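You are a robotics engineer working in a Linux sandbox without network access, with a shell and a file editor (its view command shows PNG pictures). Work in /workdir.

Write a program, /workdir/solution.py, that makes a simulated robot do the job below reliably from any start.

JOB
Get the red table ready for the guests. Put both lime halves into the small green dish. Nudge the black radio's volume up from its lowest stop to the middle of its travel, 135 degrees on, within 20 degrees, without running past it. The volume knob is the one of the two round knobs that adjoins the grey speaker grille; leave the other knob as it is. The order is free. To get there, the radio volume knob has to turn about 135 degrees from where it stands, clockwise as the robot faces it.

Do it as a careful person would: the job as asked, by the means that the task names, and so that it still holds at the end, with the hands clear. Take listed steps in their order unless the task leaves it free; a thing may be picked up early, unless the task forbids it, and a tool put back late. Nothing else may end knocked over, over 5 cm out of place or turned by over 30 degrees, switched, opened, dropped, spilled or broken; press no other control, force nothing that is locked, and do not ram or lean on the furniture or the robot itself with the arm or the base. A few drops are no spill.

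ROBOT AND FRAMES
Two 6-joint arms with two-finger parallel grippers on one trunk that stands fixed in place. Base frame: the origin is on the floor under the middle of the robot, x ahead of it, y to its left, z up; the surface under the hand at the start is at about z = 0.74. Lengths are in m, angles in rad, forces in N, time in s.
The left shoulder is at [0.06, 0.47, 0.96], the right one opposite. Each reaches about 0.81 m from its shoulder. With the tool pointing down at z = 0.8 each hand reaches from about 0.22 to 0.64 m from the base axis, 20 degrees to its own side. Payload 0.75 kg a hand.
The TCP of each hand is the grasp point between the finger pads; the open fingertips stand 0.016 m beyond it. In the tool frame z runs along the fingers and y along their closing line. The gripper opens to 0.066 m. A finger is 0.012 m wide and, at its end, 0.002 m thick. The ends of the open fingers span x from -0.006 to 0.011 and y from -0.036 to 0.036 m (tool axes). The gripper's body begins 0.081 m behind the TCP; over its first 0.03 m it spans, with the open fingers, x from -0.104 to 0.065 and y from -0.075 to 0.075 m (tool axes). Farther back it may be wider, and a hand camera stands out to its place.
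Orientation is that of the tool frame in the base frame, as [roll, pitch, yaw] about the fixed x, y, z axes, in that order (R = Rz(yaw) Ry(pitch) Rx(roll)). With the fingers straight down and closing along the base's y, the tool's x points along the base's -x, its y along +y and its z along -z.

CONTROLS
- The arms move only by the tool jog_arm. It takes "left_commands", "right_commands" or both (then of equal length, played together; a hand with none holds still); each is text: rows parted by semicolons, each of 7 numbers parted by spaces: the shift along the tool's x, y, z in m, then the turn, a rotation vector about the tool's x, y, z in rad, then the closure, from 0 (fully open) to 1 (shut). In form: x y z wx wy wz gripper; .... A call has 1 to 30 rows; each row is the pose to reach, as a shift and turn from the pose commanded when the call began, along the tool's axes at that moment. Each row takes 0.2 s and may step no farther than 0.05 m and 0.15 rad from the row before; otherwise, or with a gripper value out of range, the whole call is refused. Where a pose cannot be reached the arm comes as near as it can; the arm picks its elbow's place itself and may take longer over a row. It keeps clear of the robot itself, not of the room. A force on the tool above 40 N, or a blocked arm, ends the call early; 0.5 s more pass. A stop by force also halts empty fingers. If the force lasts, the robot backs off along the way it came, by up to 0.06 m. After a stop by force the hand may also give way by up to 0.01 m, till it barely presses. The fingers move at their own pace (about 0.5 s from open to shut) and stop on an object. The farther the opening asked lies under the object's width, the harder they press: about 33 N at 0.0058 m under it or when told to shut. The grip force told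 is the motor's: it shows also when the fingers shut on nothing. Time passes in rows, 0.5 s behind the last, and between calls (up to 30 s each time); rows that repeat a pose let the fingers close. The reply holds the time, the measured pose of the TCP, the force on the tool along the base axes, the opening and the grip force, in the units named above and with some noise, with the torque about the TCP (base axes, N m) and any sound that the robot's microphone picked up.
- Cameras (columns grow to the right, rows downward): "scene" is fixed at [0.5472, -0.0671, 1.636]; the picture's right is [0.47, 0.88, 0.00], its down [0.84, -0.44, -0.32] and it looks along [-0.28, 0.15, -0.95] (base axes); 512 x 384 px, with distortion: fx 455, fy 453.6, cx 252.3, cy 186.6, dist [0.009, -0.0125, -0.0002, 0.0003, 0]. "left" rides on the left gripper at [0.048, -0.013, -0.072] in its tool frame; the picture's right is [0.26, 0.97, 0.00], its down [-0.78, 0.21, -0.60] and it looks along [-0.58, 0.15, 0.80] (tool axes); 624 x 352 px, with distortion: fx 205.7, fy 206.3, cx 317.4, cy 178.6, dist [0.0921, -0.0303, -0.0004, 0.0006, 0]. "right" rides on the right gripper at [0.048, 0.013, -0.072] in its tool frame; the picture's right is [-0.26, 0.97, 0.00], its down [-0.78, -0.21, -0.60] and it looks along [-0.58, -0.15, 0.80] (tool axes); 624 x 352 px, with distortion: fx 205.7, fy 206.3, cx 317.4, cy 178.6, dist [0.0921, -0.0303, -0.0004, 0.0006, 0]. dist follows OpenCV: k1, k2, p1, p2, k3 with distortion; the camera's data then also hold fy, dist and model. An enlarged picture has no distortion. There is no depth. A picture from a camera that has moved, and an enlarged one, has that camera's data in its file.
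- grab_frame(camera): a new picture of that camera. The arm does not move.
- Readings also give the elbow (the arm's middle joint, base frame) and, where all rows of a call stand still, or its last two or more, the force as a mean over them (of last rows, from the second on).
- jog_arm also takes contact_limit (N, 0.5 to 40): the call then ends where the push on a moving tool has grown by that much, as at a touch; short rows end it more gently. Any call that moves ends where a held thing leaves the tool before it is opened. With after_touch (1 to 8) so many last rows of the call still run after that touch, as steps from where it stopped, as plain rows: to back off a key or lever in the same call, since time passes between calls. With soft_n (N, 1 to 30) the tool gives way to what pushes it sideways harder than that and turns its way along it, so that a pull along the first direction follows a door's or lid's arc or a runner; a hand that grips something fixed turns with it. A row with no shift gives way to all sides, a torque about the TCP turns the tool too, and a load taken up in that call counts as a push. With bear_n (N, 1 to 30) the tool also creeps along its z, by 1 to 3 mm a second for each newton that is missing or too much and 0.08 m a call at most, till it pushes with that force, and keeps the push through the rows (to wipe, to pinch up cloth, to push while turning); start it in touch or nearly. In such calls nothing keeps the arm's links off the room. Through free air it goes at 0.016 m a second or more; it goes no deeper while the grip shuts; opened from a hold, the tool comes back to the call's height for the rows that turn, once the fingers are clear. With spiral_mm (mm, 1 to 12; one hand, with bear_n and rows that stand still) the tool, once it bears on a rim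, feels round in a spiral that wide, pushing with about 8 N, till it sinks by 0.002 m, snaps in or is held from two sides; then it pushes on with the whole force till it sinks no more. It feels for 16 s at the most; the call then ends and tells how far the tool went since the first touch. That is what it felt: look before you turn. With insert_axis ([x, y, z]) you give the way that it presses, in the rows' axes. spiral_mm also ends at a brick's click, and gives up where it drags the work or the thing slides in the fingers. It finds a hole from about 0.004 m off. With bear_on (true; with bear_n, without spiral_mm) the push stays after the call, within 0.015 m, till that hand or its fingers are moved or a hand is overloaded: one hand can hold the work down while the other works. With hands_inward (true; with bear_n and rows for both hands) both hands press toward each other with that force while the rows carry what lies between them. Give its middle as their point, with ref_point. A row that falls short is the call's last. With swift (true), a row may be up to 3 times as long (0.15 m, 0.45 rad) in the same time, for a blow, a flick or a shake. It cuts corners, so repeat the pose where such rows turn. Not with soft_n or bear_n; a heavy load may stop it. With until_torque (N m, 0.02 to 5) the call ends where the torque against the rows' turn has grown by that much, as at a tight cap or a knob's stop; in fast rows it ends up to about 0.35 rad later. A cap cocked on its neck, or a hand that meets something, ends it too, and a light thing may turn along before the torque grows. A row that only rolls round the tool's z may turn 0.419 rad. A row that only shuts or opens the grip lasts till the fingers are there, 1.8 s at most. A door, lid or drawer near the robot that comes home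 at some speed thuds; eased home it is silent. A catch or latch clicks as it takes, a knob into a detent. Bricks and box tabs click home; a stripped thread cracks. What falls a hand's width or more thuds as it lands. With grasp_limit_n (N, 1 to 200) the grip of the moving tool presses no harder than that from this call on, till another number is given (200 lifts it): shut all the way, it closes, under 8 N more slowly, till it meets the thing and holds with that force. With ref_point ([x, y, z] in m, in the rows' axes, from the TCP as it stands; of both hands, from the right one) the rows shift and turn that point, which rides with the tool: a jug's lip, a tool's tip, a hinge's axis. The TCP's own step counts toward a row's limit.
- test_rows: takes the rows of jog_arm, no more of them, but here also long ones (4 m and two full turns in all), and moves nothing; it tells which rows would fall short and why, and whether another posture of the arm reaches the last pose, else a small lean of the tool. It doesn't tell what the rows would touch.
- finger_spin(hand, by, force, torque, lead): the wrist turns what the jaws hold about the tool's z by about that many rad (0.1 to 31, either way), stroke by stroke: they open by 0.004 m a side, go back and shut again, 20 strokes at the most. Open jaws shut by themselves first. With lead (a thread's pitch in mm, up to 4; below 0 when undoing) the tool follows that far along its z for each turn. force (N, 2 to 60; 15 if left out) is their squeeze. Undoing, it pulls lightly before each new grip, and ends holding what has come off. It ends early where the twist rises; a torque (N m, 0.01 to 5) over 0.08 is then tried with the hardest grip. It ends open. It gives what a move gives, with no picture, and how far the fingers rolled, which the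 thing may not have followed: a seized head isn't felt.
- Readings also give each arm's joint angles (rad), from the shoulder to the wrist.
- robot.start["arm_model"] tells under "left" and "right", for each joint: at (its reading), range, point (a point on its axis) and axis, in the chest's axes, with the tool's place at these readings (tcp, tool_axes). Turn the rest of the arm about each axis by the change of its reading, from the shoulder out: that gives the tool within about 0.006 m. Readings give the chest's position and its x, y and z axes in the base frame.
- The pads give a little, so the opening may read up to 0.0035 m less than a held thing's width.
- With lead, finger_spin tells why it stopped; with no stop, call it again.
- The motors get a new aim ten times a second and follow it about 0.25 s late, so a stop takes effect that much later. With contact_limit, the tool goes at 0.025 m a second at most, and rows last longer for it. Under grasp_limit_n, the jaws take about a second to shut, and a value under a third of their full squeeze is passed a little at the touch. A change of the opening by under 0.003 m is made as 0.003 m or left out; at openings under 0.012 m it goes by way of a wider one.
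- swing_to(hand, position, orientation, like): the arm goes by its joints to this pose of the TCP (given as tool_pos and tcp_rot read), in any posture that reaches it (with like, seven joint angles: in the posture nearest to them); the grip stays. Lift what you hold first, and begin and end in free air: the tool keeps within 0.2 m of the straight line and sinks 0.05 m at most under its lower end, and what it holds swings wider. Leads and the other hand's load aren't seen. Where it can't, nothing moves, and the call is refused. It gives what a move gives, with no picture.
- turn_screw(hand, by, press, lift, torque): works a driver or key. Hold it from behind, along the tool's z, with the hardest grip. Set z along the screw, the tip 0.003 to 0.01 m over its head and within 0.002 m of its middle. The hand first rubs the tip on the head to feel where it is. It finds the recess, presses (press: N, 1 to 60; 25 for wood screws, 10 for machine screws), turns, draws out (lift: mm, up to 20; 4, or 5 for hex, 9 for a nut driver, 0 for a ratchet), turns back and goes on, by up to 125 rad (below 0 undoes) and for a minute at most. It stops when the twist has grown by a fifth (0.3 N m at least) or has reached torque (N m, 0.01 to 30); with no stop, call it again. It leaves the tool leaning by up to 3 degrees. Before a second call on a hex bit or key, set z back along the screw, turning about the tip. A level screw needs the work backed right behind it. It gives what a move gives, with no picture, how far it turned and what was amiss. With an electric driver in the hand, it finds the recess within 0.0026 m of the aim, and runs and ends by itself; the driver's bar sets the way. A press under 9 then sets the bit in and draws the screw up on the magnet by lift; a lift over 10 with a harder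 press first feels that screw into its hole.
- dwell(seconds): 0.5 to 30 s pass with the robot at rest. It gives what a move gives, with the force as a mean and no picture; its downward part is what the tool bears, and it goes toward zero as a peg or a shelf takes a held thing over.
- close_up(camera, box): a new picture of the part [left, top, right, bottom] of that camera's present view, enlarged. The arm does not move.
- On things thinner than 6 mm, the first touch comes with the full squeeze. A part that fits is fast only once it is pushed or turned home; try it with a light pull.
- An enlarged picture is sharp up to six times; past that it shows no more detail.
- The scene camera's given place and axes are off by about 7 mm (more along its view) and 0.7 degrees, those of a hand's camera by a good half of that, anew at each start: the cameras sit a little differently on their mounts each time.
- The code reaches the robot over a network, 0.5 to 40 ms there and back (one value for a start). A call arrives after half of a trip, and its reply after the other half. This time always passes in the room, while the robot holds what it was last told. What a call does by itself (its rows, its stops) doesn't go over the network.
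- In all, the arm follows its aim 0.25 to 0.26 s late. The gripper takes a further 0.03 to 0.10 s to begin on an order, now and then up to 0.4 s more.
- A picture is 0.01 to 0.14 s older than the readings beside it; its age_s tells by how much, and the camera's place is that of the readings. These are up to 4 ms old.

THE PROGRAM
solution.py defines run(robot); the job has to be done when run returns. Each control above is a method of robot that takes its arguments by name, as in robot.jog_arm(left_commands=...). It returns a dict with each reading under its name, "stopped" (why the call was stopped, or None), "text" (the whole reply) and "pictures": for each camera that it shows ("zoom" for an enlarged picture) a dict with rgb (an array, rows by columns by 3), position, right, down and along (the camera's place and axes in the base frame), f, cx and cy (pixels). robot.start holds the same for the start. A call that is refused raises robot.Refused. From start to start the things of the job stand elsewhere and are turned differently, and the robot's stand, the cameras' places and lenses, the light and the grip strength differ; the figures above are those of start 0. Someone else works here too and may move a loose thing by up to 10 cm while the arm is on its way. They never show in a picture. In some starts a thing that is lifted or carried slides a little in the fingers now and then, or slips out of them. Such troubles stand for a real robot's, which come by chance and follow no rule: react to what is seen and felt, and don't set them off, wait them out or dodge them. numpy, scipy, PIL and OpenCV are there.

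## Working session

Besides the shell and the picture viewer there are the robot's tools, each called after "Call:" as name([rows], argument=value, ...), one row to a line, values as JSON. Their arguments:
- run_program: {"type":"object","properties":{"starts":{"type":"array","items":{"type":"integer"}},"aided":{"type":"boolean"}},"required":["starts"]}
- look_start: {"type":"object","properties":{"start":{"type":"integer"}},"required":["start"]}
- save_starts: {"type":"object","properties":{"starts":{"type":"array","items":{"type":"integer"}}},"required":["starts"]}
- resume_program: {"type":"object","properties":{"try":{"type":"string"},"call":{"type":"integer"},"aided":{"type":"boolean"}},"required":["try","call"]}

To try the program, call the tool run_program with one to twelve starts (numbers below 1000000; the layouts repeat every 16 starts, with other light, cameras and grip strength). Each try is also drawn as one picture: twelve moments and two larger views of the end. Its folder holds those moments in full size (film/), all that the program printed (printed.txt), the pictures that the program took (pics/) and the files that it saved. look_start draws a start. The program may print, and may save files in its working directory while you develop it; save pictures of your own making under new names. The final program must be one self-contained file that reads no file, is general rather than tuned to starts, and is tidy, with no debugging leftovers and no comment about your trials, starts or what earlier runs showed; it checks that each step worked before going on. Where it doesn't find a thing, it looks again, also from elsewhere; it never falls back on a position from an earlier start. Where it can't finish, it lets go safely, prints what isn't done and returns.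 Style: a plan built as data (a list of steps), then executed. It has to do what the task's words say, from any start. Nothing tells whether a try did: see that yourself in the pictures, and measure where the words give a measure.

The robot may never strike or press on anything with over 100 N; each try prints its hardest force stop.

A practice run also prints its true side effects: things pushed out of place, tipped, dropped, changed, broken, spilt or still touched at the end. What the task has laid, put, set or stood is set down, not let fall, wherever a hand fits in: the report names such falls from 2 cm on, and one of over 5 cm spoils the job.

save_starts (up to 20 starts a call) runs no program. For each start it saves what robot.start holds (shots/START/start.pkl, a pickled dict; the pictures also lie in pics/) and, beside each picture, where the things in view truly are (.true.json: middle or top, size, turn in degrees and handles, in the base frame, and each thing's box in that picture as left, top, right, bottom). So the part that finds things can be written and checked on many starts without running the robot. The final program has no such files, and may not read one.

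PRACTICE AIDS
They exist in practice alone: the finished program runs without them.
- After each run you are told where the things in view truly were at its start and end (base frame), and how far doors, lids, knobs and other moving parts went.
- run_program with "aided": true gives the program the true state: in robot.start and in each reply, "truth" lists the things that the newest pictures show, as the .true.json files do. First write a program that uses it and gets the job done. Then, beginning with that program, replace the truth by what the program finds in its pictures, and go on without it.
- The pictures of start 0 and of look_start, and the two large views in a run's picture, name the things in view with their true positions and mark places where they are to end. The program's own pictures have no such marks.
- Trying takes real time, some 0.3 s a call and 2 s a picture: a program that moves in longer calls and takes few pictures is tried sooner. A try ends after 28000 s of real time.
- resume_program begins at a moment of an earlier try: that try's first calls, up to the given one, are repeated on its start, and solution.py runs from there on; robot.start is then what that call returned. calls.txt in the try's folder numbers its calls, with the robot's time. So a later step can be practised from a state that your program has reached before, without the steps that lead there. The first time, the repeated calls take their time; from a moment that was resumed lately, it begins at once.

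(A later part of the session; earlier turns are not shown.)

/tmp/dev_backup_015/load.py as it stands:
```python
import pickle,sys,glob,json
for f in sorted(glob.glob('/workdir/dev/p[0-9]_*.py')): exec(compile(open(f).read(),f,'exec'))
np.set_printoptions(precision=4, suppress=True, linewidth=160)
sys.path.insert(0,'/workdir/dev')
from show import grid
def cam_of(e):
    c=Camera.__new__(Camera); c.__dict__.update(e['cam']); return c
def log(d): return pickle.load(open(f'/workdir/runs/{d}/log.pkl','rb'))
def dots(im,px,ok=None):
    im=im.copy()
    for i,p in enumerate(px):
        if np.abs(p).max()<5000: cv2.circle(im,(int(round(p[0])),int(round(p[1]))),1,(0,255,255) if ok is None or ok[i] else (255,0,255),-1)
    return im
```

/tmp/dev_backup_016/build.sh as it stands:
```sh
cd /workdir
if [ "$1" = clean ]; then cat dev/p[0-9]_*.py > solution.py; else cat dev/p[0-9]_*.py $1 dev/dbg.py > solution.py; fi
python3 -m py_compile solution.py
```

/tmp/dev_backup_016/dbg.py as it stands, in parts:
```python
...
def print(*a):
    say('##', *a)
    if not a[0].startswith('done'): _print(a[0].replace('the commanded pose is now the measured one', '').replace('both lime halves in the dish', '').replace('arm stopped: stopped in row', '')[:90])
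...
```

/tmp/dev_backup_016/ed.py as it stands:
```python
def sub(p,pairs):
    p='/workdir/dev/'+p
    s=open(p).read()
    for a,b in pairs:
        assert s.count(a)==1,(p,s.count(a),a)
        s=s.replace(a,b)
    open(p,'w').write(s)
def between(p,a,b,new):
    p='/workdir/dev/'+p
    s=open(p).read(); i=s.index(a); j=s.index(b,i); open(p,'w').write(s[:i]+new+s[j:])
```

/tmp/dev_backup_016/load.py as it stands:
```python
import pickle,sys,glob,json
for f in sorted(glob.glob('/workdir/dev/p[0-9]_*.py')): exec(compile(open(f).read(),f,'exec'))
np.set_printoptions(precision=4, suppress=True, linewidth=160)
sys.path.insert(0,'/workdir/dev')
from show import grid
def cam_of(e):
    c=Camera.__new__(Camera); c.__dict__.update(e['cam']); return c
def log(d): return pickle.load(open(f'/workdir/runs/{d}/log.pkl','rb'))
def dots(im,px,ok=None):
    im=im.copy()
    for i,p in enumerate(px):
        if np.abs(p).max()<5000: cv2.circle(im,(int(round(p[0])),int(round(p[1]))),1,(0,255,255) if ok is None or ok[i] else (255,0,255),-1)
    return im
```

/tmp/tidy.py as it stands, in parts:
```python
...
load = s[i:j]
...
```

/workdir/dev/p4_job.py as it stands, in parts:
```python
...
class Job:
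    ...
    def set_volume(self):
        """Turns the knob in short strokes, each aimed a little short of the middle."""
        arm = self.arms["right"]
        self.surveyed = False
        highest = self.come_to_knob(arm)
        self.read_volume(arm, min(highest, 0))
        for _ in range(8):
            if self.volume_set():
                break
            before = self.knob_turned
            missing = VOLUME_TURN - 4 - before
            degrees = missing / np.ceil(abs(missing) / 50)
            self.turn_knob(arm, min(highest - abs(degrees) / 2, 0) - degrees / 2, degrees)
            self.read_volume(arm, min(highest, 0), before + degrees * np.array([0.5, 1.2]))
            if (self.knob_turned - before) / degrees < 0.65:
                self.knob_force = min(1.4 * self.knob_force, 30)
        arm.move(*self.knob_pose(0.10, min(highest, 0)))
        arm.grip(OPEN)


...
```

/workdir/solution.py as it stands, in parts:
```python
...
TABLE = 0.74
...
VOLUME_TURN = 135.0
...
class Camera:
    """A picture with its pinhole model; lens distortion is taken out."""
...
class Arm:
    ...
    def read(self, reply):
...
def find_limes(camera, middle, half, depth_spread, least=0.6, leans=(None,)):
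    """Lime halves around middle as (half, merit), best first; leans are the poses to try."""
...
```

Call:
run_program(starts=[123,139,128,129,130,131,132,133])

```text
start 123: the program ran to its end; ended at 208 s after 143 calls; force stops 0; side effects: none; picture: runs/018_start123/film.png
truly, at the start (base frame, m): lime half middle [0.257, -0.06, 0.75], turned 72.0 degrees; lime dish middle [0.467, 0.126, 0.76], turned 178.0 degrees; lime half middle [0.34, 0.14, 0.75], turned 179.0 degrees; radio volume knob middle [0.461, -0.202, 0.796], turned to 0.0 degrees (shut 0.0, open 270.0); radio middle [0.512, -0.15, 0.836], turned -90.0 degrees; radio tuning knob middle [0.461, -0.249, 0.796], turned to 0.0 degrees (shut 0.0, open 270.0); domino 1-3 middle [0.37, -0.336, 0.744], turned 91.0 degrees; domino 6-6 middle [0.43, -0.336, 0.744], turned 86.0 degrees; domino 3-3 middle [0.31, -0.336, 0.744], turned 87.0 degrees; domino 1-2 middle [0.37, -0.37, 0.744], turned 93.0 degrees; domino 0-1 middle [0.43, -0.37, 0.744], turned 88.0 degrees; domino 1-6 middle [0.31, -0.37, 0.744], turned 89.0 degrees; domino 0-4 middle [0.25, -0.336, 0.744], turned 92.0 degrees; domino 0-6 middle [0.37, -0.404, 0.744], turned 86.0 degrees; domino 0-2 middle [0.43, -0.404, 0.744], turned 90.0 degrees; domino 4-6 middle [0.25, -0.37, 0.744], turned 94.0 degrees
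truly, at the end (base frame, m): lime half middle [0.45, 0.125, 0.764], turned -177.0 degrees; lime dish middle [0.466, 0.126, 0.76], turned 177.0 degrees; lime half middle [0.472, 0.125, 0.754], turned -173.0 degrees; radio volume knob middle [0.462, -0.202, 0.796], turned to 128.0 degrees (shut 0.0, open 270.0); domino 2-4 middle [0.25, -0.438, 0.744], turned 89.0 degrees; domino 0-0 middle [0.25, -0.404, 0.744], turned 87.0 degrees; domino 3-4 middle [0.31, -0.438, 0.744], turned 93.0 degrees; domino 4-5 middle [0.31, -0.404, 0.744], turned 91.0 degrees; domino 2-6 middle [0.25, -0.472, 0.744], turned 91.0 degrees; domino 4-6 middle [0.25, -0.37, 0.744], turned 94.0 degrees; domino 2-5 middle [0.31, -0.472, 0.744], turned 86.0 degrees; domino 1-6 middle [0.31, -0.37, 0.744], turned 89.0 degrees; domino 3-5 middle [0.25, -0.506, 0.744], turned 93.0 degrees; domino 2-3 middle [0.31, -0.506, 0.744], turned 88.0 degrees; domino 0-4 middle [0.25, -0.336, 0.744], turned 92.0 degrees; domino 3-3 middle [0.31, -0.336, 0.744], turned 87.0 degrees
truly, parts that move: radio volume knob turns from 0 (shut) to 270 (open) degrees: 0 at the start, 0 to 128 on the way, 128 at the end; radio tuning knob turns from 0 (shut) to 270 (open) degrees: 0 at the start, 0 to 0 on the way, 0 at the end
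done: hands out of the way
done: left camera aligned with its fingers
done: right camera aligned with its fingers
done: radio found
both lime halves in the dish: the half is no longer where it was seen
both lime halves in the dish: the half is no longer where it was seen
done: both lime halves in the dish
done: volume knob at the middle of its travel
done: both lime halves still in the dish
done: hands clear

start 139: the program ran to its end; ended at 417 s after 232 calls; force stops 0; side effects: none; picture: runs/018_start139/film.png
truly, at the start (base frame, m): lime half middle [0.257, -0.06, 0.75], turned 72.0 degrees; lime dish middle [0.467, 0.126, 0.76], turned 178.0 degrees; lime half middle [0.34, 0.14, 0.75], turned 179.0 degrees; radio volume knob middle [0.461, -0.202, 0.796], turned to 0.0 degrees (shut 0.0, open 270.0); radio middle [0.512, -0.15, 0.836], turned -90.0 degrees; radio tuning knob middle [0.461, -0.249, 0.796], turned to 0.0 degrees (shut 0.0, open 270.0); domino 1-3 middle [0.37, -0.336, 0.744], turned 91.0 degrees; domino 6-6 middle [0.43, -0.336, 0.744], turned 86.0 degrees; domino 3-3 middle [0.31, -0.336, 0.744], turned 87.0 degrees; domino 1-2 middle [0.37, -0.37, 0.744], turned 93.0 degrees; domino 0-1 middle [0.43, -0.37, 0.744], turned 88.0 degrees; domino 1-6 middle [0.31, -0.37, 0.744], turned 89.0 degrees; domino 0-4 middle [0.25, -0.336, 0.744], turned 92.0 degrees; domino 0-6 middle [0.37, -0.404, 0.744], turned 86.0 degrees; domino 0-2 middle [0.43, -0.404, 0.744], turned 90.0 degrees; domino 4-6 middle [0.25, -0.37, 0.744], turned 94.0 degrees
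truly, at the end (base frame, m): lime half middle [0.446, 0.137, 0.764], turned -151.0 degrees; lime dish middle [0.462, 0.133, 0.76], turned 176.0 degrees; lime half middle [0.469, 0.131, 0.754], turned 134.0 degrees; radio volume knob middle [0.462, -0.202, 0.796], turned to 128.9 degrees (shut 0.0, open 270.0); domino 2-4 middle [0.25, -0.438, 0.744], turned 89.0 degrees; domino 0-0 middle [0.25, -0.404, 0.744], turned 87.0 degrees; domino 3-4 middle [0.31, -0.438, 0.744], turned 93.0 degrees; domino 4-5 middle [0.31, -0.404, 0.744], turned 91.0 degrees; domino 2-6 middle [0.25, -0.472, 0.744], turned 91.0 degrees; domino 2-5 middle [0.31, -0.472, 0.744], turned 86.0 degrees; domino 4-6 middle [0.25, -0.37, 0.744], turned 94.0 degrees; domino 1-6 middle [0.31, -0.37, 0.744], turned 89.0 degrees; domino 3-5 middle [0.25, -0.506, 0.744], turned 93.0 degrees; domino 2-3 middle [0.31, -0.506, 0.744], turned 88.0 degrees; domino 0-4 middle [0.25, -0.336, 0.744], turned 92.0 degrees; domino 3-3 middle [0.31, -0.336, 0.744], turned 87.0 degrees
truly, parts that move: radio volume knob turns from 0 (shut) to 270 (open) degrees: 0 at the start, 0 to 128.9 on the way, 128.9 at the end; radio tuning knob turns from 0 (shut) to 270 (open) degrees: 0 at the start, 0 to 0 on the way, 0 at the end
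done: hands out of the way
done: left camera aligned with its fingers
done: right camera aligned with its fingers
done: radio found
both lime halves in the dish: the left arm stopped: stopped in row 5 (left hand): the held thing left the tool; the commanded pose is now the measured one
both lime halves in the dish: the left arm stopped: stopped in row 5 (left hand): the held thing left the tool; the commanded pose is now the measured one
both lime halves in the dish: the left arm stopped: stopped in row 3 (left hand): the held thing left the tool; the commanded pose is now the measured one
done: both lime halves in the dish
done: volume knob at the middle of its travel
done: both lime halves still in the dish
done: hands clear

start 128: the program ran to its end; ended at 177 s after 139 calls; force stops 0; side effects: none; picture: runs/018_start128/film.png
truly, at the start (base frame, m): lime half middle [0.403, -0.054, 0.75], turned -124.0 degrees; lime dish middle [0.537, 0.128, 0.76], turned -73.0 degrees; lime half middle [0.346, 0.11, 0.75], turned 77.0 degrees; radio volume knob middle [0.511, -0.152, 0.796], turned to 0.0 degrees (shut 0.0, open 270.0); domino 0-4 middle [0.3, -0.286, 0.744], turned 92.0 degrees; radio tuning knob middle [0.511, -0.199, 0.796], turned to 0.0 degrees (shut 0.0, open 270.0); radio middle [0.562, -0.1, 0.836], turned -90.0 degrees; domino 3-3 middle [0.36, -0.286, 0.744], turned 87.0 degrees; domino 4-6 middle [0.3, -0.32, 0.744], turned 94.0 degrees; domino 1-6 middle [0.36, -0.32, 0.744], turned 89.0 degrees; domino 1-3 middle [0.42, -0.286, 0.744], turned 91.0 degrees; domino 0-0 middle [0.3, -0.354, 0.744], turned 87.0 degrees; domino 1-2 middle [0.42, -0.32, 0.744], turned 93.0 degrees; domino 4-5 middle [0.36, -0.354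, 0.744], turned 91.0 degrees; domino 6-6 middle [0.48, -0.286, 0.744], turned 86.0 degrees; domino 2-4 middle [0.3, -0.388, 0.744], turned 89.0 degrees
truly, at the end (base frame, m): lime half middle [0.544, 0.122, 0.763], turned -101.0 degrees; lime dish middle [0.531, 0.132, 0.76], turned -74.0 degrees; lime half middle [0.525, 0.137, 0.754], turned 70.0 degrees; radio volume knob middle [0.51, -0.15, 0.796], turned to 129.7 degrees (shut 0.0, open 270.0); domino 2-6 middle [0.3, -0.422, 0.744], turned 91.0 degrees; domino 2-4 middle [0.3, -0.388, 0.744], turned 89.0 degrees; domino 3-5 middle [0.3, -0.456, 0.744], turned 93.0 degrees; domino 0-0 middle [0.3, -0.354, 0.744], turned 87.0 degrees; domino 0-3 middle [0.3, -0.49, 0.744], turned 86.0 degrees; domino 2-5 middle [0.36, -0.422, 0.744], turned 86.0 degrees; domino 3-4 middle [0.36, -0.388, 0.744], turned 93.0 degrees; domino 4-6 middle [0.3, -0.32, 0.744], turned 94.0 degrees; domino 2-3 middle [0.36, -0.456, 0.744], turned 88.0 degrees; domino 4-5 middle [0.36, -0.354, 0.744], turned 91.0 degrees; domino 1-1 middle [0.36, -0.49, 0.744], turned 90.0 degrees; domino 0-4 middle [0.3, -0.286, 0.744], turned 92.0 degrees
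truly, parts that move: radio volume knob turns from 0 (shut) to 270 (open) degrees: 0 at the start, 0 to 129.7 on the way, 129.7 at the end; radio tuning knob turns from 0 (shut) to 270 (open) degrees: 0 at the start, 0 to 0 on the way, 0 at the end
done: hands out of the way
done: left camera aligned with its fingers
done: right camera aligned with its fingers
done: radio found
both lime halves in the dish: the left arm stopped: stopped in row 5 (left hand): the held thing left the tool; the commanded pose is now the measured one
done: both lime halves in the dish
done: volume knob at the middle of its travel
done: both lime halves still in the dish
done: hands clear

start 129: the program ran to its end; ended at 228 s after 155 calls; force stops 0; side effects: none; picture: runs/018_start129/film.png
truly, at the start (base frame, m): lime half middle [0.3, -0.122, 0.75], turned -173.0 degrees; lime dish middle [0.472, 0.157, 0.76], turned -180.0 degrees; lime half middle [0.334, 0.15, 0.75], turned 117.0 degrees; radio volume knob middle [0.511, -0.202, 0.796], turned to 0.0 degrees (shut 0.0, open 270.0); radio middle [0.562, -0.15, 0.836], turned -90.0 degrees; radio tuning knob middle [0.511, -0.249, 0.796], turned to 0.0 degrees (shut 0.0, open 270.0); domino 3-3 middle [0.36, -0.336, 0.744], turned 87.0 degrees; domino 0-4 middle [0.3, -0.336, 0.744], turned 92.0 degrees; domino 1-3 middle [0.42, -0.336, 0.744], turned 91.0 degrees; domino 1-6 middle [0.36, -0.37, 0.744], turned 89.0 degrees; domino 4-6 middle [0.3, -0.37, 0.744], turned 94.0 degrees; domino 6-6 middle [0.48, -0.336, 0.744], turned 86.0 degrees; domino 1-2 middle [0.42, -0.37, 0.744], turned 93.0 degrees; domino 4-5 middle [0.36, -0.404, 0.744], turned 91.0 degrees; domino 0-0 middle [0.3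, -0.404, 0.744], turned 87.0 degrees; domino 0-1 middle [0.48, -0.37, 0.744], turned 88.0 degrees
truly, at the end (base frame, m): lime half middle [0.457, 0.161, 0.764], turned -99.0 degrees; lime dish middle [0.473, 0.158, 0.76], turned -178.0 degrees; lime half middle [0.479, 0.158, 0.754], turned 121.0 degrees; radio volume knob middle [0.512, -0.202, 0.796], turned to 127.7 degrees (shut 0.0, open 270.0); domino 0-0 middle [0.3, -0.404, 0.744], turned 87.0 degrees; domino 2-4 middle [0.3, -0.438, 0.744], turned 89.0 degrees; domino 4-6 middle [0.3, -0.37, 0.744], turned 94.0 degrees; domino 2-6 middle [0.3, -0.472, 0.744], turned 91.0 degrees; domino 0-4 middle [0.3, -0.336, 0.744], turned 92.0 degrees; domino 3-5 middle [0.3, -0.506, 0.744], turned 93.0 degrees; domino 4-5 middle [0.36, -0.404, 0.744], turned 91.0 degrees; domino 3-4 middle [0.36, -0.438, 0.744], turned 93.0 degrees; domino 1-6 middle [0.36, -0.37, 0.744], turned 89.0 degrees; domino 2-5 middle [0.36, -0.472, 0.744], turned 86.0 degrees; domino 3-3 middle [0.36, -0.336, 0.744], turned 87.0 degrees; domino 0-3 middle [0.3, -0.54, 0.744], turned 86.0 degrees
truly, parts that move: radio volume knob turns from 0 (shut) to 270 (open) degrees: 0 at the start, 0 to 127.7 on the way, 127.7 at the end; radio tuning knob turns from 0 (shut) to 270 (open) degrees: 0 at the start, 0 to 0 on the way, 0 at the end
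done: hands out of the way
done: left camera aligned with its fingers
done: right camera aligned with its fingers
done: radio found
both lime halves in the dish: the half is no longer where it was seen
done: both lime halves in the dish
done: volume knob at the middle of its travel
done: both lime halves still in the dish
done: hands clear

start 130: the program ran to its end; ended at 291 s after 198 calls; force stops 0; side effects: none; picture: runs/018_start130/film.png
truly, at the start (base frame, m): lime half middle [0.476, 0.018, 0.75], turned 14.0 degrees; lime dish middle [0.534, 0.205, 0.76], turned -79.0 degrees; lime half middle [0.329, -0.025, 0.75], turned -161.0 degrees; radio volume knob middle [0.561, -0.152, 0.796], turned to 0.0 degrees (shut 0.0, open 270.0); domino 0-4 middle [0.35, -0.286, 0.744], turned 92.0 degrees; domino 3-3 middle [0.41, -0.286, 0.744], turned 87.0 degrees; domino 4-6 middle [0.35, -0.32, 0.744], turned 94.0 degrees; radio tuning knob middle [0.561, -0.199, 0.796], turned to 0.0 degrees (shut 0.0, open 270.0); domino 1-6 middle [0.41, -0.32, 0.744], turned 89.0 degrees; domino 1-3 middle [0.47, -0.286, 0.744], turned 91.0 degrees; domino 0-0 middle [0.35, -0.354, 0.744], turned 87.0 degrees; radio middle [0.612, -0.1, 0.836], turned -90.0 degrees; domino 4-5 middle [0.41, -0.354, 0.744], turned 91.0 degrees; domino 1-2 middle [0.47, -0.32, 0.744], turned 93.0 degrees; domino 2-4 middle [0.35, -0.388, 0.744], turned 89.0 degrees; domino 6-6 middle [0.53, -0.286, 0.744], turned 86.0 degrees
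truly, at the end (base frame, m): lime half middle [0.555, 0.203, 0.771], turned 17.0 degrees; lime dish middle [0.535, 0.205, 0.76], turned -79.0 degrees; lime half middle [0.543, 0.205, 0.755], turned 6.0 degrees; radio volume knob middle [0.562, -0.149, 0.796], turned to 128.1 degrees (shut 0.0, open 270.0); domino 2-6 middle [0.35, -0.422, 0.744], turned 91.0 degrees; domino 3-5 middle [0.35, -0.456, 0.744], turned 93.0 degrees; domino 2-4 middle [0.35, -0.388, 0.744], turned 89.0 degrees; domino 0-3 middle [0.35, -0.49, 0.744], turned 86.0 degrees; domino 0-0 middle [0.35, -0.354, 0.744], turned 87.0 degrees; domino 4-6 middle [0.35, -0.32, 0.744], turned 94.0 degrees; domino 2-5 middle [0.41, -0.422, 0.744], turned 86.0 degrees; domino 2-3 middle [0.41, -0.456, 0.744], turned 88.0 degrees; domino 3-4 middle [0.41, -0.388, 0.744], turned 93.0 degrees; domino 1-1 middle [0.41, -0.49, 0.744], turned 90.0 degrees; domino 4-5 middle [0.41, -0.354, 0.744], turned 91.0 degrees; domino 0-4 middle [0.35, -0.286, 0.744], turned 92.0 degrees
truly, parts that move: radio volume knob turns from 0 (shut) to 270 (open) degrees: 0 at the start, 0 to 128.1 on the way, 128.1 at the end; radio tuning knob turns from 0 (shut) to 270 (open) degrees: 0 at the start, 0 to 0 on the way, 0 at the end
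done: hands out of the way
done: left camera aligned with its fingers
done: right camera aligned with its fingers
done: radio found
both lime halves in the dish: the left arm stopped: stopped in row 10 (left hand): the held thing left the tool; the commanded pose is now the measured one
both lime halves in the dish: the left arm stopped: stopped in row 4 (left hand): the held thing left the tool; the commanded pose is now the measured one
both lime halves in the dish: the left arm stopped: stopped in row 6 (left hand): the held thing left the tool; the commanded pose is now the measured one
done: both lime halves in the dish
done: volume knob at the middle of its travel
done: both lime halves still in the dish
done: hands clear

start 131: the program ran to its end; ended at 225 s after 146 calls; force stops 0; side effects: none; picture: runs/018_start131/film.png
truly, at the start (base frame, m): lime half middle [0.33, -0.038, 0.75], turned 82.0 degrees; lime dish middle [0.493, 0.094, 0.76], turned 30.0 degrees; lime half middle [0.266, 0.098, 0.75], turned 47.0 degrees; radio volume knob middle [0.511, -0.202, 0.796], turned to 0.0 degrees (shut 0.0, open 270.0); radio middle [0.562, -0.15, 0.836], turned -90.0 degrees; radio tuning knob middle [0.511, -0.249, 0.796], turned to 0.0 degrees (shut 0.0, open 270.0); domino 0-4 middle [0.3, -0.336, 0.744], turned 92.0 degrees; domino 3-3 middle [0.36, -0.336, 0.744], turned 87.0 degrees; domino 1-3 middle [0.42, -0.336, 0.744], turned 91.0 degrees; domino 4-6 middle [0.3, -0.37, 0.744], turned 94.0 degrees; domino 1-6 middle [0.36, -0.37, 0.744], turned 89.0 degrees; domino 1-2 middle [0.42, -0.37, 0.744], turned 93.0 degrees; domino 6-6 middle [0.48, -0.336, 0.744], turned 86.0 degrees; domino 0-0 middle [0.3, -0.404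, 0.744], turned 87.0 degrees; domino 4-5 middle [0.36, -0.404, 0.744], turned 91.0 degrees; domino 0-1 middle [0.48, -0.37, 0.744], turned 88.0 degrees
truly, at the end (base frame, m): lime half middle [0.498, 0.093, 0.754], turned 92.0 degrees; lime dish middle [0.493, 0.094, 0.76], turned 30.0 degrees; lime half middle [0.48, 0.081, 0.765], turned 129.0 degrees; radio volume knob middle [0.511, -0.202, 0.796], turned to 127.4 degrees (shut 0.0, open 270.0); domino 2-4 middle [0.3, -0.438, 0.744], turned 89.0 degrees; domino 0-0 middle [0.3, -0.404, 0.744], turned 87.0 degrees; domino 2-6 middle [0.3, -0.472, 0.744], turned 91.0 degrees; domino 4-6 middle [0.3, -0.37, 0.744], turned 94.0 degrees; domino 3-5 middle [0.3, -0.506, 0.744], turned 93.0 degrees; domino 3-4 middle [0.36, -0.438, 0.744], turned 93.0 degrees; domino 4-5 middle [0.36, -0.404, 0.744], turned 91.0 degrees; domino 0-4 middle [0.3, -0.336, 0.744], turned 92.0 degrees; domino 2-5 middle [0.36, -0.472, 0.744], turned 86.0 degrees; domino 1-6 middle [0.36, -0.37, 0.744], turned 89.0 degrees; domino 0-3 middle [0.3, -0.54, 0.744], turned 86.0 degrees; domino 2-3 middle [0.36, -0.506, 0.744], turned 88.0 degrees
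truly, parts that move: radio volume knob turns from 0 (shut) to 270 (open) degrees: 0 at the start, 0 to 127.4 on the way, 127.4 at the end; radio tuning knob turns from 0 (shut) to 270 (open) degrees: 0 at the start, 0 to 0 on the way, 0 at the end
done: hands out of the way
done: left camera aligned with its fingers
done: right camera aligned with its fingers
done: radio found
done: both lime halves in the dish
done: volume knob at the middle of its travel
done: both lime halves still in the dish
done: hands clear

start 132: the program ran to its end; ended at 206 s after 151 calls; force stops 0; side effects: none; picture: runs/018_start132/film.png
truly, at the start (base frame, m): lime half middle [0.392, -0.021, 0.75], turned 60.0 degrees; lime dish middle [0.383, 0.236, 0.76], turned 176.0 degrees; lime half middle [0.266, 0.179, 0.75], turned 28.0 degrees; radio volume knob middle [0.461, -0.102, 0.796], turned to 0.0 degrees (shut 0.0, open 270.0); radio tuning knob middle [0.461, -0.149, 0.796], turned to 0.0 degrees (shut 0.0, open 270.0); radio middle [0.512, -0.05, 0.836], turned -90.0 degrees; domino 1-3 middle [0.37, -0.236, 0.744], turned 91.0 degrees; domino 3-3 middle [0.31, -0.236, 0.744], turned 87.0 degrees; domino 6-6 middle [0.43, -0.236, 0.744], turned 86.0 degrees; domino 0-4 middle [0.25, -0.236, 0.744], turned 92.0 degrees; domino 1-2 middle [0.37, -0.27, 0.744], turned 93.0 degrees; domino 1-6 middle [0.31, -0.27, 0.744], turned 89.0 degrees; domino 0-1 middle [0.43, -0.27, 0.744], turned 88.0 degrees; domino 4-6 middle [0.25, -0.27, 0.744], turned 94.0 degrees; domino 0-6 middle [0.37, -0.304, 0.744], turned 86.0 degrees; domino 4-5 middle [0.31, -0.304, 0.744], turned 91.0 degrees
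truly, at the end (base frame, m): lime half middle [0.37, 0.247, 0.765], turned 70.0 degrees; lime dish middle [0.384, 0.235, 0.76], turned 176.0 degrees; lime half middle [0.387, 0.232, 0.754], turned 8.0 degrees; radio volume knob middle [0.461, -0.098, 0.796], turned to 129.4 degrees (shut 0.0, open 270.0); domino 3-5 middle [0.25, -0.406, 0.744], turned 93.0 degrees; domino 0-3 middle [0.25, -0.44, 0.744], turned 86.0 degrees; domino 2-3 middle [0.31, -0.406, 0.744], turned 88.0 degrees; domino 1-1 middle [0.31, -0.44, 0.744], turned 90.0 degrees; domino 2-6 middle [0.25, -0.372, 0.744], turned 91.0 degrees; domino 2-5 middle [0.31, -0.372, 0.744], turned 86.0 degrees; domino 2-4 middle [0.25, -0.338, 0.744], turned 89.0 degrees; domino 3-4 middle [0.31, -0.338, 0.744], turned 93.0 degrees; domino 2-2 middle [0.37, -0.406, 0.744], turned 92.0 degrees; domino 1-4 middle [0.37, -0.44, 0.744], turned 94.0 degrees; domino 4-4 middle [0.37, -0.372, 0.744], turned 90.0 degrees; domino 0-0 middle [0.25, -0.304, 0.744], turned 87.0 degrees
truly, parts that move: radio volume knob turns from 0 (shut) to 270 (open) degrees: 0 at the start, 0 to 129.6 on the way, 129.4 at the end; radio tuning knob turns from 0 (shut) to 270 (open) degrees: 0 at the start, 0 to 0 on the way, 0 at the end
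done: hands out of the way
done: left camera aligned with its fingers
done: right camera aligned with its fingers
done: radio found
both lime halves in the dish: the half is no longer where it was seen
done: both lime halves in the dish
done: volume knob at the middle of its travel
done: both lime halves still in the dish
done: hands clear

start 133: the program ran to its end; ended at 167 s after 122 calls; force stops 0; side effects: none; picture: runs/018_start133/film.png
truly, at the start (base frame, m): lime half middle [0.366, -0.074, 0.75], turned 49.0 degrees; lime dish middle [0.391, 0.207, 0.76], turned 119.0 degrees; lime half middle [0.264, 0.212, 0.75], turned 105.0 degrees; radio volume knob middle [0.461, -0.152, 0.796], turned to 0.0 degrees (shut 0.0, open 270.0); radio middle [0.512, -0.1, 0.836], turned -90.0 degrees; radio tuning knob middle [0.461, -0.199, 0.796], turned to 0.0 degrees (shut 0.0, open 270.0); domino 3-3 middle [0.31, -0.286, 0.744], turned 87.0 degrees; domino 0-4 middle [0.25, -0.286, 0.744], turned 92.0 degrees; domino 1-3 middle [0.37, -0.286, 0.744], turned 91.0 degrees; domino 1-6 middle [0.31, -0.32, 0.744], turned 89.0 degrees; domino 4-6 middle [0.25, -0.32, 0.744], turned 94.0 degrees; domino 6-6 middle [0.43, -0.286, 0.744], turned 86.0 degrees; domino 1-2 middle [0.37, -0.32, 0.744], turned 93.0 degrees; domino 4-5 middle [0.31, -0.354, 0.744], turned 91.0 degrees; domino 0-1 middle [0.43, -0.32, 0.744], turned 88.0 degrees; domino 0-0 middle [0.25, -0.354, 0.744], turned 87.0 degrees
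truly, at the end (base frame, m): lime half middle [0.402, 0.2, 0.765], turned 85.0 degrees; lime dish middle [0.387, 0.208, 0.76], turned 113.0 degrees; lime half middle [0.383, 0.21, 0.754], turned 82.0 degrees; radio volume knob middle [0.461, -0.149, 0.796], turned to 140.1 degrees (shut 0.0, open 270.0); domino 2-6 middle [0.25, -0.422, 0.744], turned 91.0 degrees; domino 3-5 middle [0.25, -0.456, 0.744], turned 93.0 degrees; domino 2-4 middle [0.25, -0.388, 0.744], turned 89.0 degrees; domino 2-5 middle [0.31, -0.422, 0.744], turned 86.0 degrees; domino 2-3 middle [0.31, -0.456, 0.744], turned 88.0 degrees; domino 3-4 middle [0.31, -0.388, 0.744], turned 93.0 degrees; domino 0-3 middle [0.25, -0.49, 0.744], turned 86.0 degrees; domino 0-0 middle [0.25, -0.354, 0.744], turned 87.0 degrees; domino 1-1 middle [0.31, -0.49, 0.744], turned 90.0 degrees; domino 4-5 middle [0.31, -0.354, 0.744], turned 91.0 degrees; domino 4-4 middle [0.37, -0.422, 0.744], turned 90.0 degrees; domino 4-6 middle [0.25, -0.32, 0.744], turned 94.0 degrees
truly, parts that move: radio volume knob turns from 0 (shut) to 270 (open) degrees: 0 at the start, 0 to 140.1 on the way, 140.1 at the end; radio tuning knob turns from 0 (shut) to 270 (open) degrees: 0 at the start, 0 to 0 on the way, 0 at the end
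done: hands out of the way
done: left camera aligned with its fingers
done: right camera aligned with its fingers
done: radio found
done: both lime halves in the dish
done: volume knob at the middle of its travel
done: both lime halves still in the dish
done: hands clear
```

```bash
cd /workdir; ls runs/018_start133/pics | grep png | tail -22 | tr '\n' ' '; echo; ls runs/018_start123/pics | grep png | sed -n '9,40p' | tr '\n' ' '; python3 - <<'EOF'
import cv2, numpy as np, glob, os
fs=sorted(glob.glob('runs/018_start133/pics/*_zoom.png'))
sc=[os.path.basename(f)[:3] for f in sorted(glob.glob('runs/018_start133/pics/*_scene.png'))]
fs=[f for f in fs if os.path.basename(f)[:3]<sc[-1]][-12:]
ims=[]
for f in fs:
    im=cv2.resize(cv2.imread(f),(390,220)); cv2.putText(im,os.path.basename(f)[:3],(5,20),0,0.7,(255,255,255),2); ims.append(im)
cv2.imwrite('v.png',np.vstack([np.hstack(ims[i:i+3]) for i in range(0,12,3)]))
EOF
```

```text
074_zoom.png 077_zoom.png 083_scene.png 084_zoom.png 085_zoom.png 088_zoom.png 091_zoom.png 093_zoom.png 097_zoom.png 100_zoom.png 102_zoom.png 105_zoom.png 112_zoom.png 114_zoom.png 116_zoom.png 123_zoom.png 127_zoom.png 129_zoom.png 136_zoom.png 141_scene.png 142_zoom.png 143_zoom.png 
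021_scene.png 022_zoom.png 023_zoom.png 024_zoom.png 025_zoom.png 030_zoom.png 032_zoom.png 036_scene.png 037_zoom.png 038_zoom.png 039_zoom.png 043_zoom.png 045_zoom.png 049_zoom.png 051_zoom.png 057_zoom.png 061_zoom.png 063_zoom.png 070_scene.png 071_zoom.png 072_zoom.png 073_zoom.png 078_zoom.png 081_scene.png 082_zoom.png 083_zoom.png 084_zoom.png 088_zoom.png 090_zoom.png 092_zoom.png 095_zoom.png 101_zoom.png 
```

View /workdir/v.png

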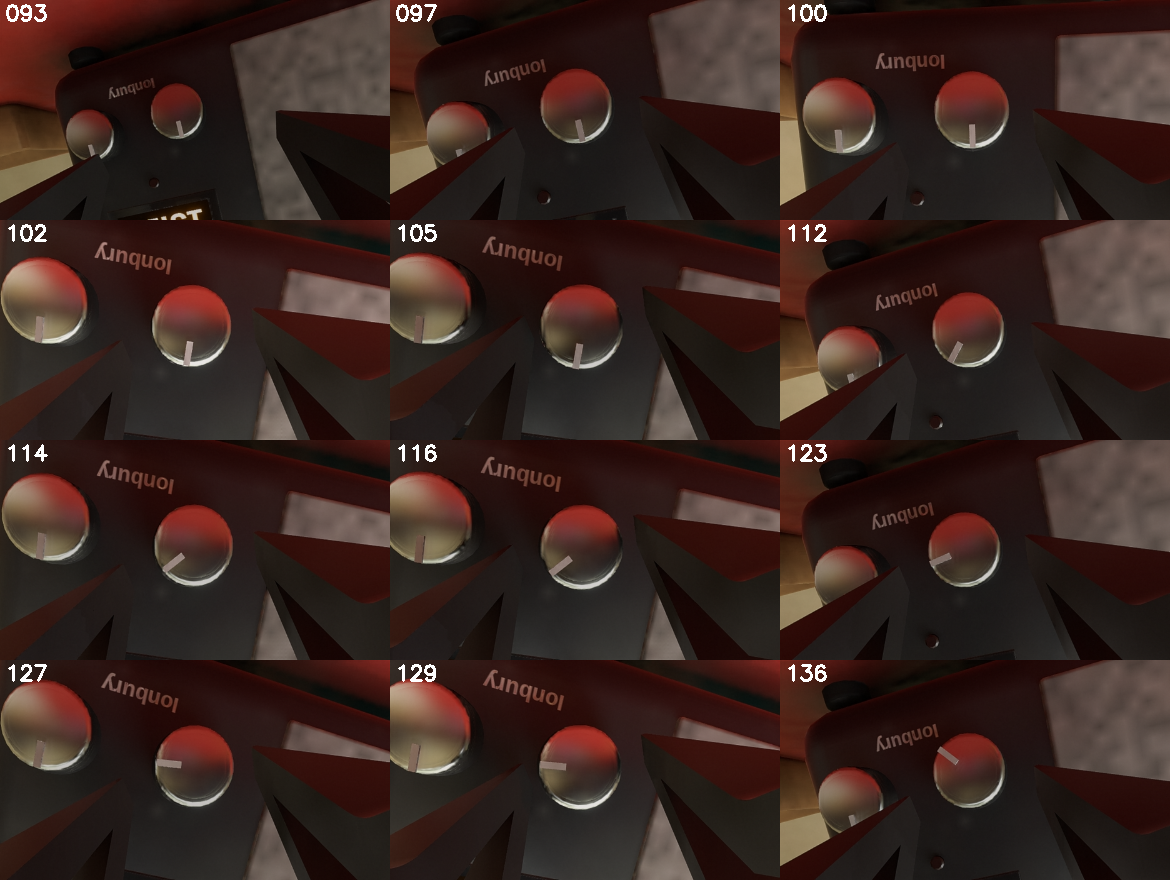

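```bash
cd /workdir; cp solution.py /tmp/solution_018.py; cat > /tmp/a.py <<'EOF'
exec(open('dev/load.py').read())
import json, os
for run in ('018_start123','018_start129','018_start132','018_start130'):
    d=f'runs/{run}/pics/'
    print(run)
    for f in sorted(glob.glob(d+'*_scene.png'))[1:7]:
        j=json.load(open(f[:-3]+'json')); j['rgb']=cv2.imread(f)[...,::-1]; c=Camera(j)
        print('  ',os.path.basename(f)[:3],[l.foot[:2].round(3).tolist() for l,m in find_limes(c,np.array([0.45,0,TABLE]),0.42,0.002,0.5)],end='')
    print()
EOF
python3 /tmp/a.py
python3 - <<'EOF'
exec(open('dev/ed.py').read())
sub('p4_job.py', [
('"""Turns the knob in short strokes, each aimed a little short of the middle."""',
 '"""Turns the knob in strokes that stop short of the middle even if it outruns the wrist."""'),
('degrees = missing / np.ceil(abs(missing) / 50)', 'degrees = min(missing / np.ceil(abs(missing) / 50), (VOLUME_TURN - before) / 1.25)'),
])
EOF
sh dev/build.sh clean; diff /tmp/solution_018.py solution.py; md5sum solution.py
```

```text
018_start123
   021 [[0.257, -0.076], [0.34, 0.126]]   036 [[0.257, -0.076], [0.264, 0.078]]   070 [[0.474, 0.113], [0.257, -0.076]]   081 [[0.474, 0.113], [0.257, -0.076]]   111 [[0.458, 0.117]]   168 [[0.474, 0.113]]
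018_start129
   021 [[0.292, -0.118], [0.327, 0.155]]   036 [[0.292, -0.118], [0.352, 0.073]]   071 [[0.291, -0.118], [0.473, 0.163]]   103 [[0.455, 0.162]]   179 [[0.455, 0.162]]
018_start132
   021 [[0.394, -0.033], [0.268, 0.167]]   052 [[0.394, -0.033], [0.389, 0.22]]   068 [[0.319, -0.035], [0.389, 0.22]]   099 [[0.388, 0.222]]   174 [[0.388, 0.222]]
018_start130
   019 [[0.471, 0.009], [0.323, -0.033], [0.429, 0.043]]   047 [[0.471, 0.009], [0.432, 0.095], [0.429, 0.043]]   075 [[0.471, 0.009], [0.427, 0.095], [0.429, 0.043]]   103 [[0.471, 0.009], [0.429, 0.043], [0.541, 0.194]]   135 [[0.547, 0.195], [0.433, 0.03]]   226 [[0.547, 0.195], [0.433, 0.03]]
1314c1314
<         """Turns the knob in short strokes, each aimed a little short of the middle."""
---
>         """Turns the knob in strokes that stop short of the middle even if it outruns the wrist."""
1324c1324
<             degrees = missing / np.ceil(abs(missing) / 50)
---
>             degrees = min(missing / np.ceil(abs(missing) / 50), (VOLUME_TURN - before) / 1.25)
4aa44de5d01025b02a30049e2b4e12eb  solution.py
```

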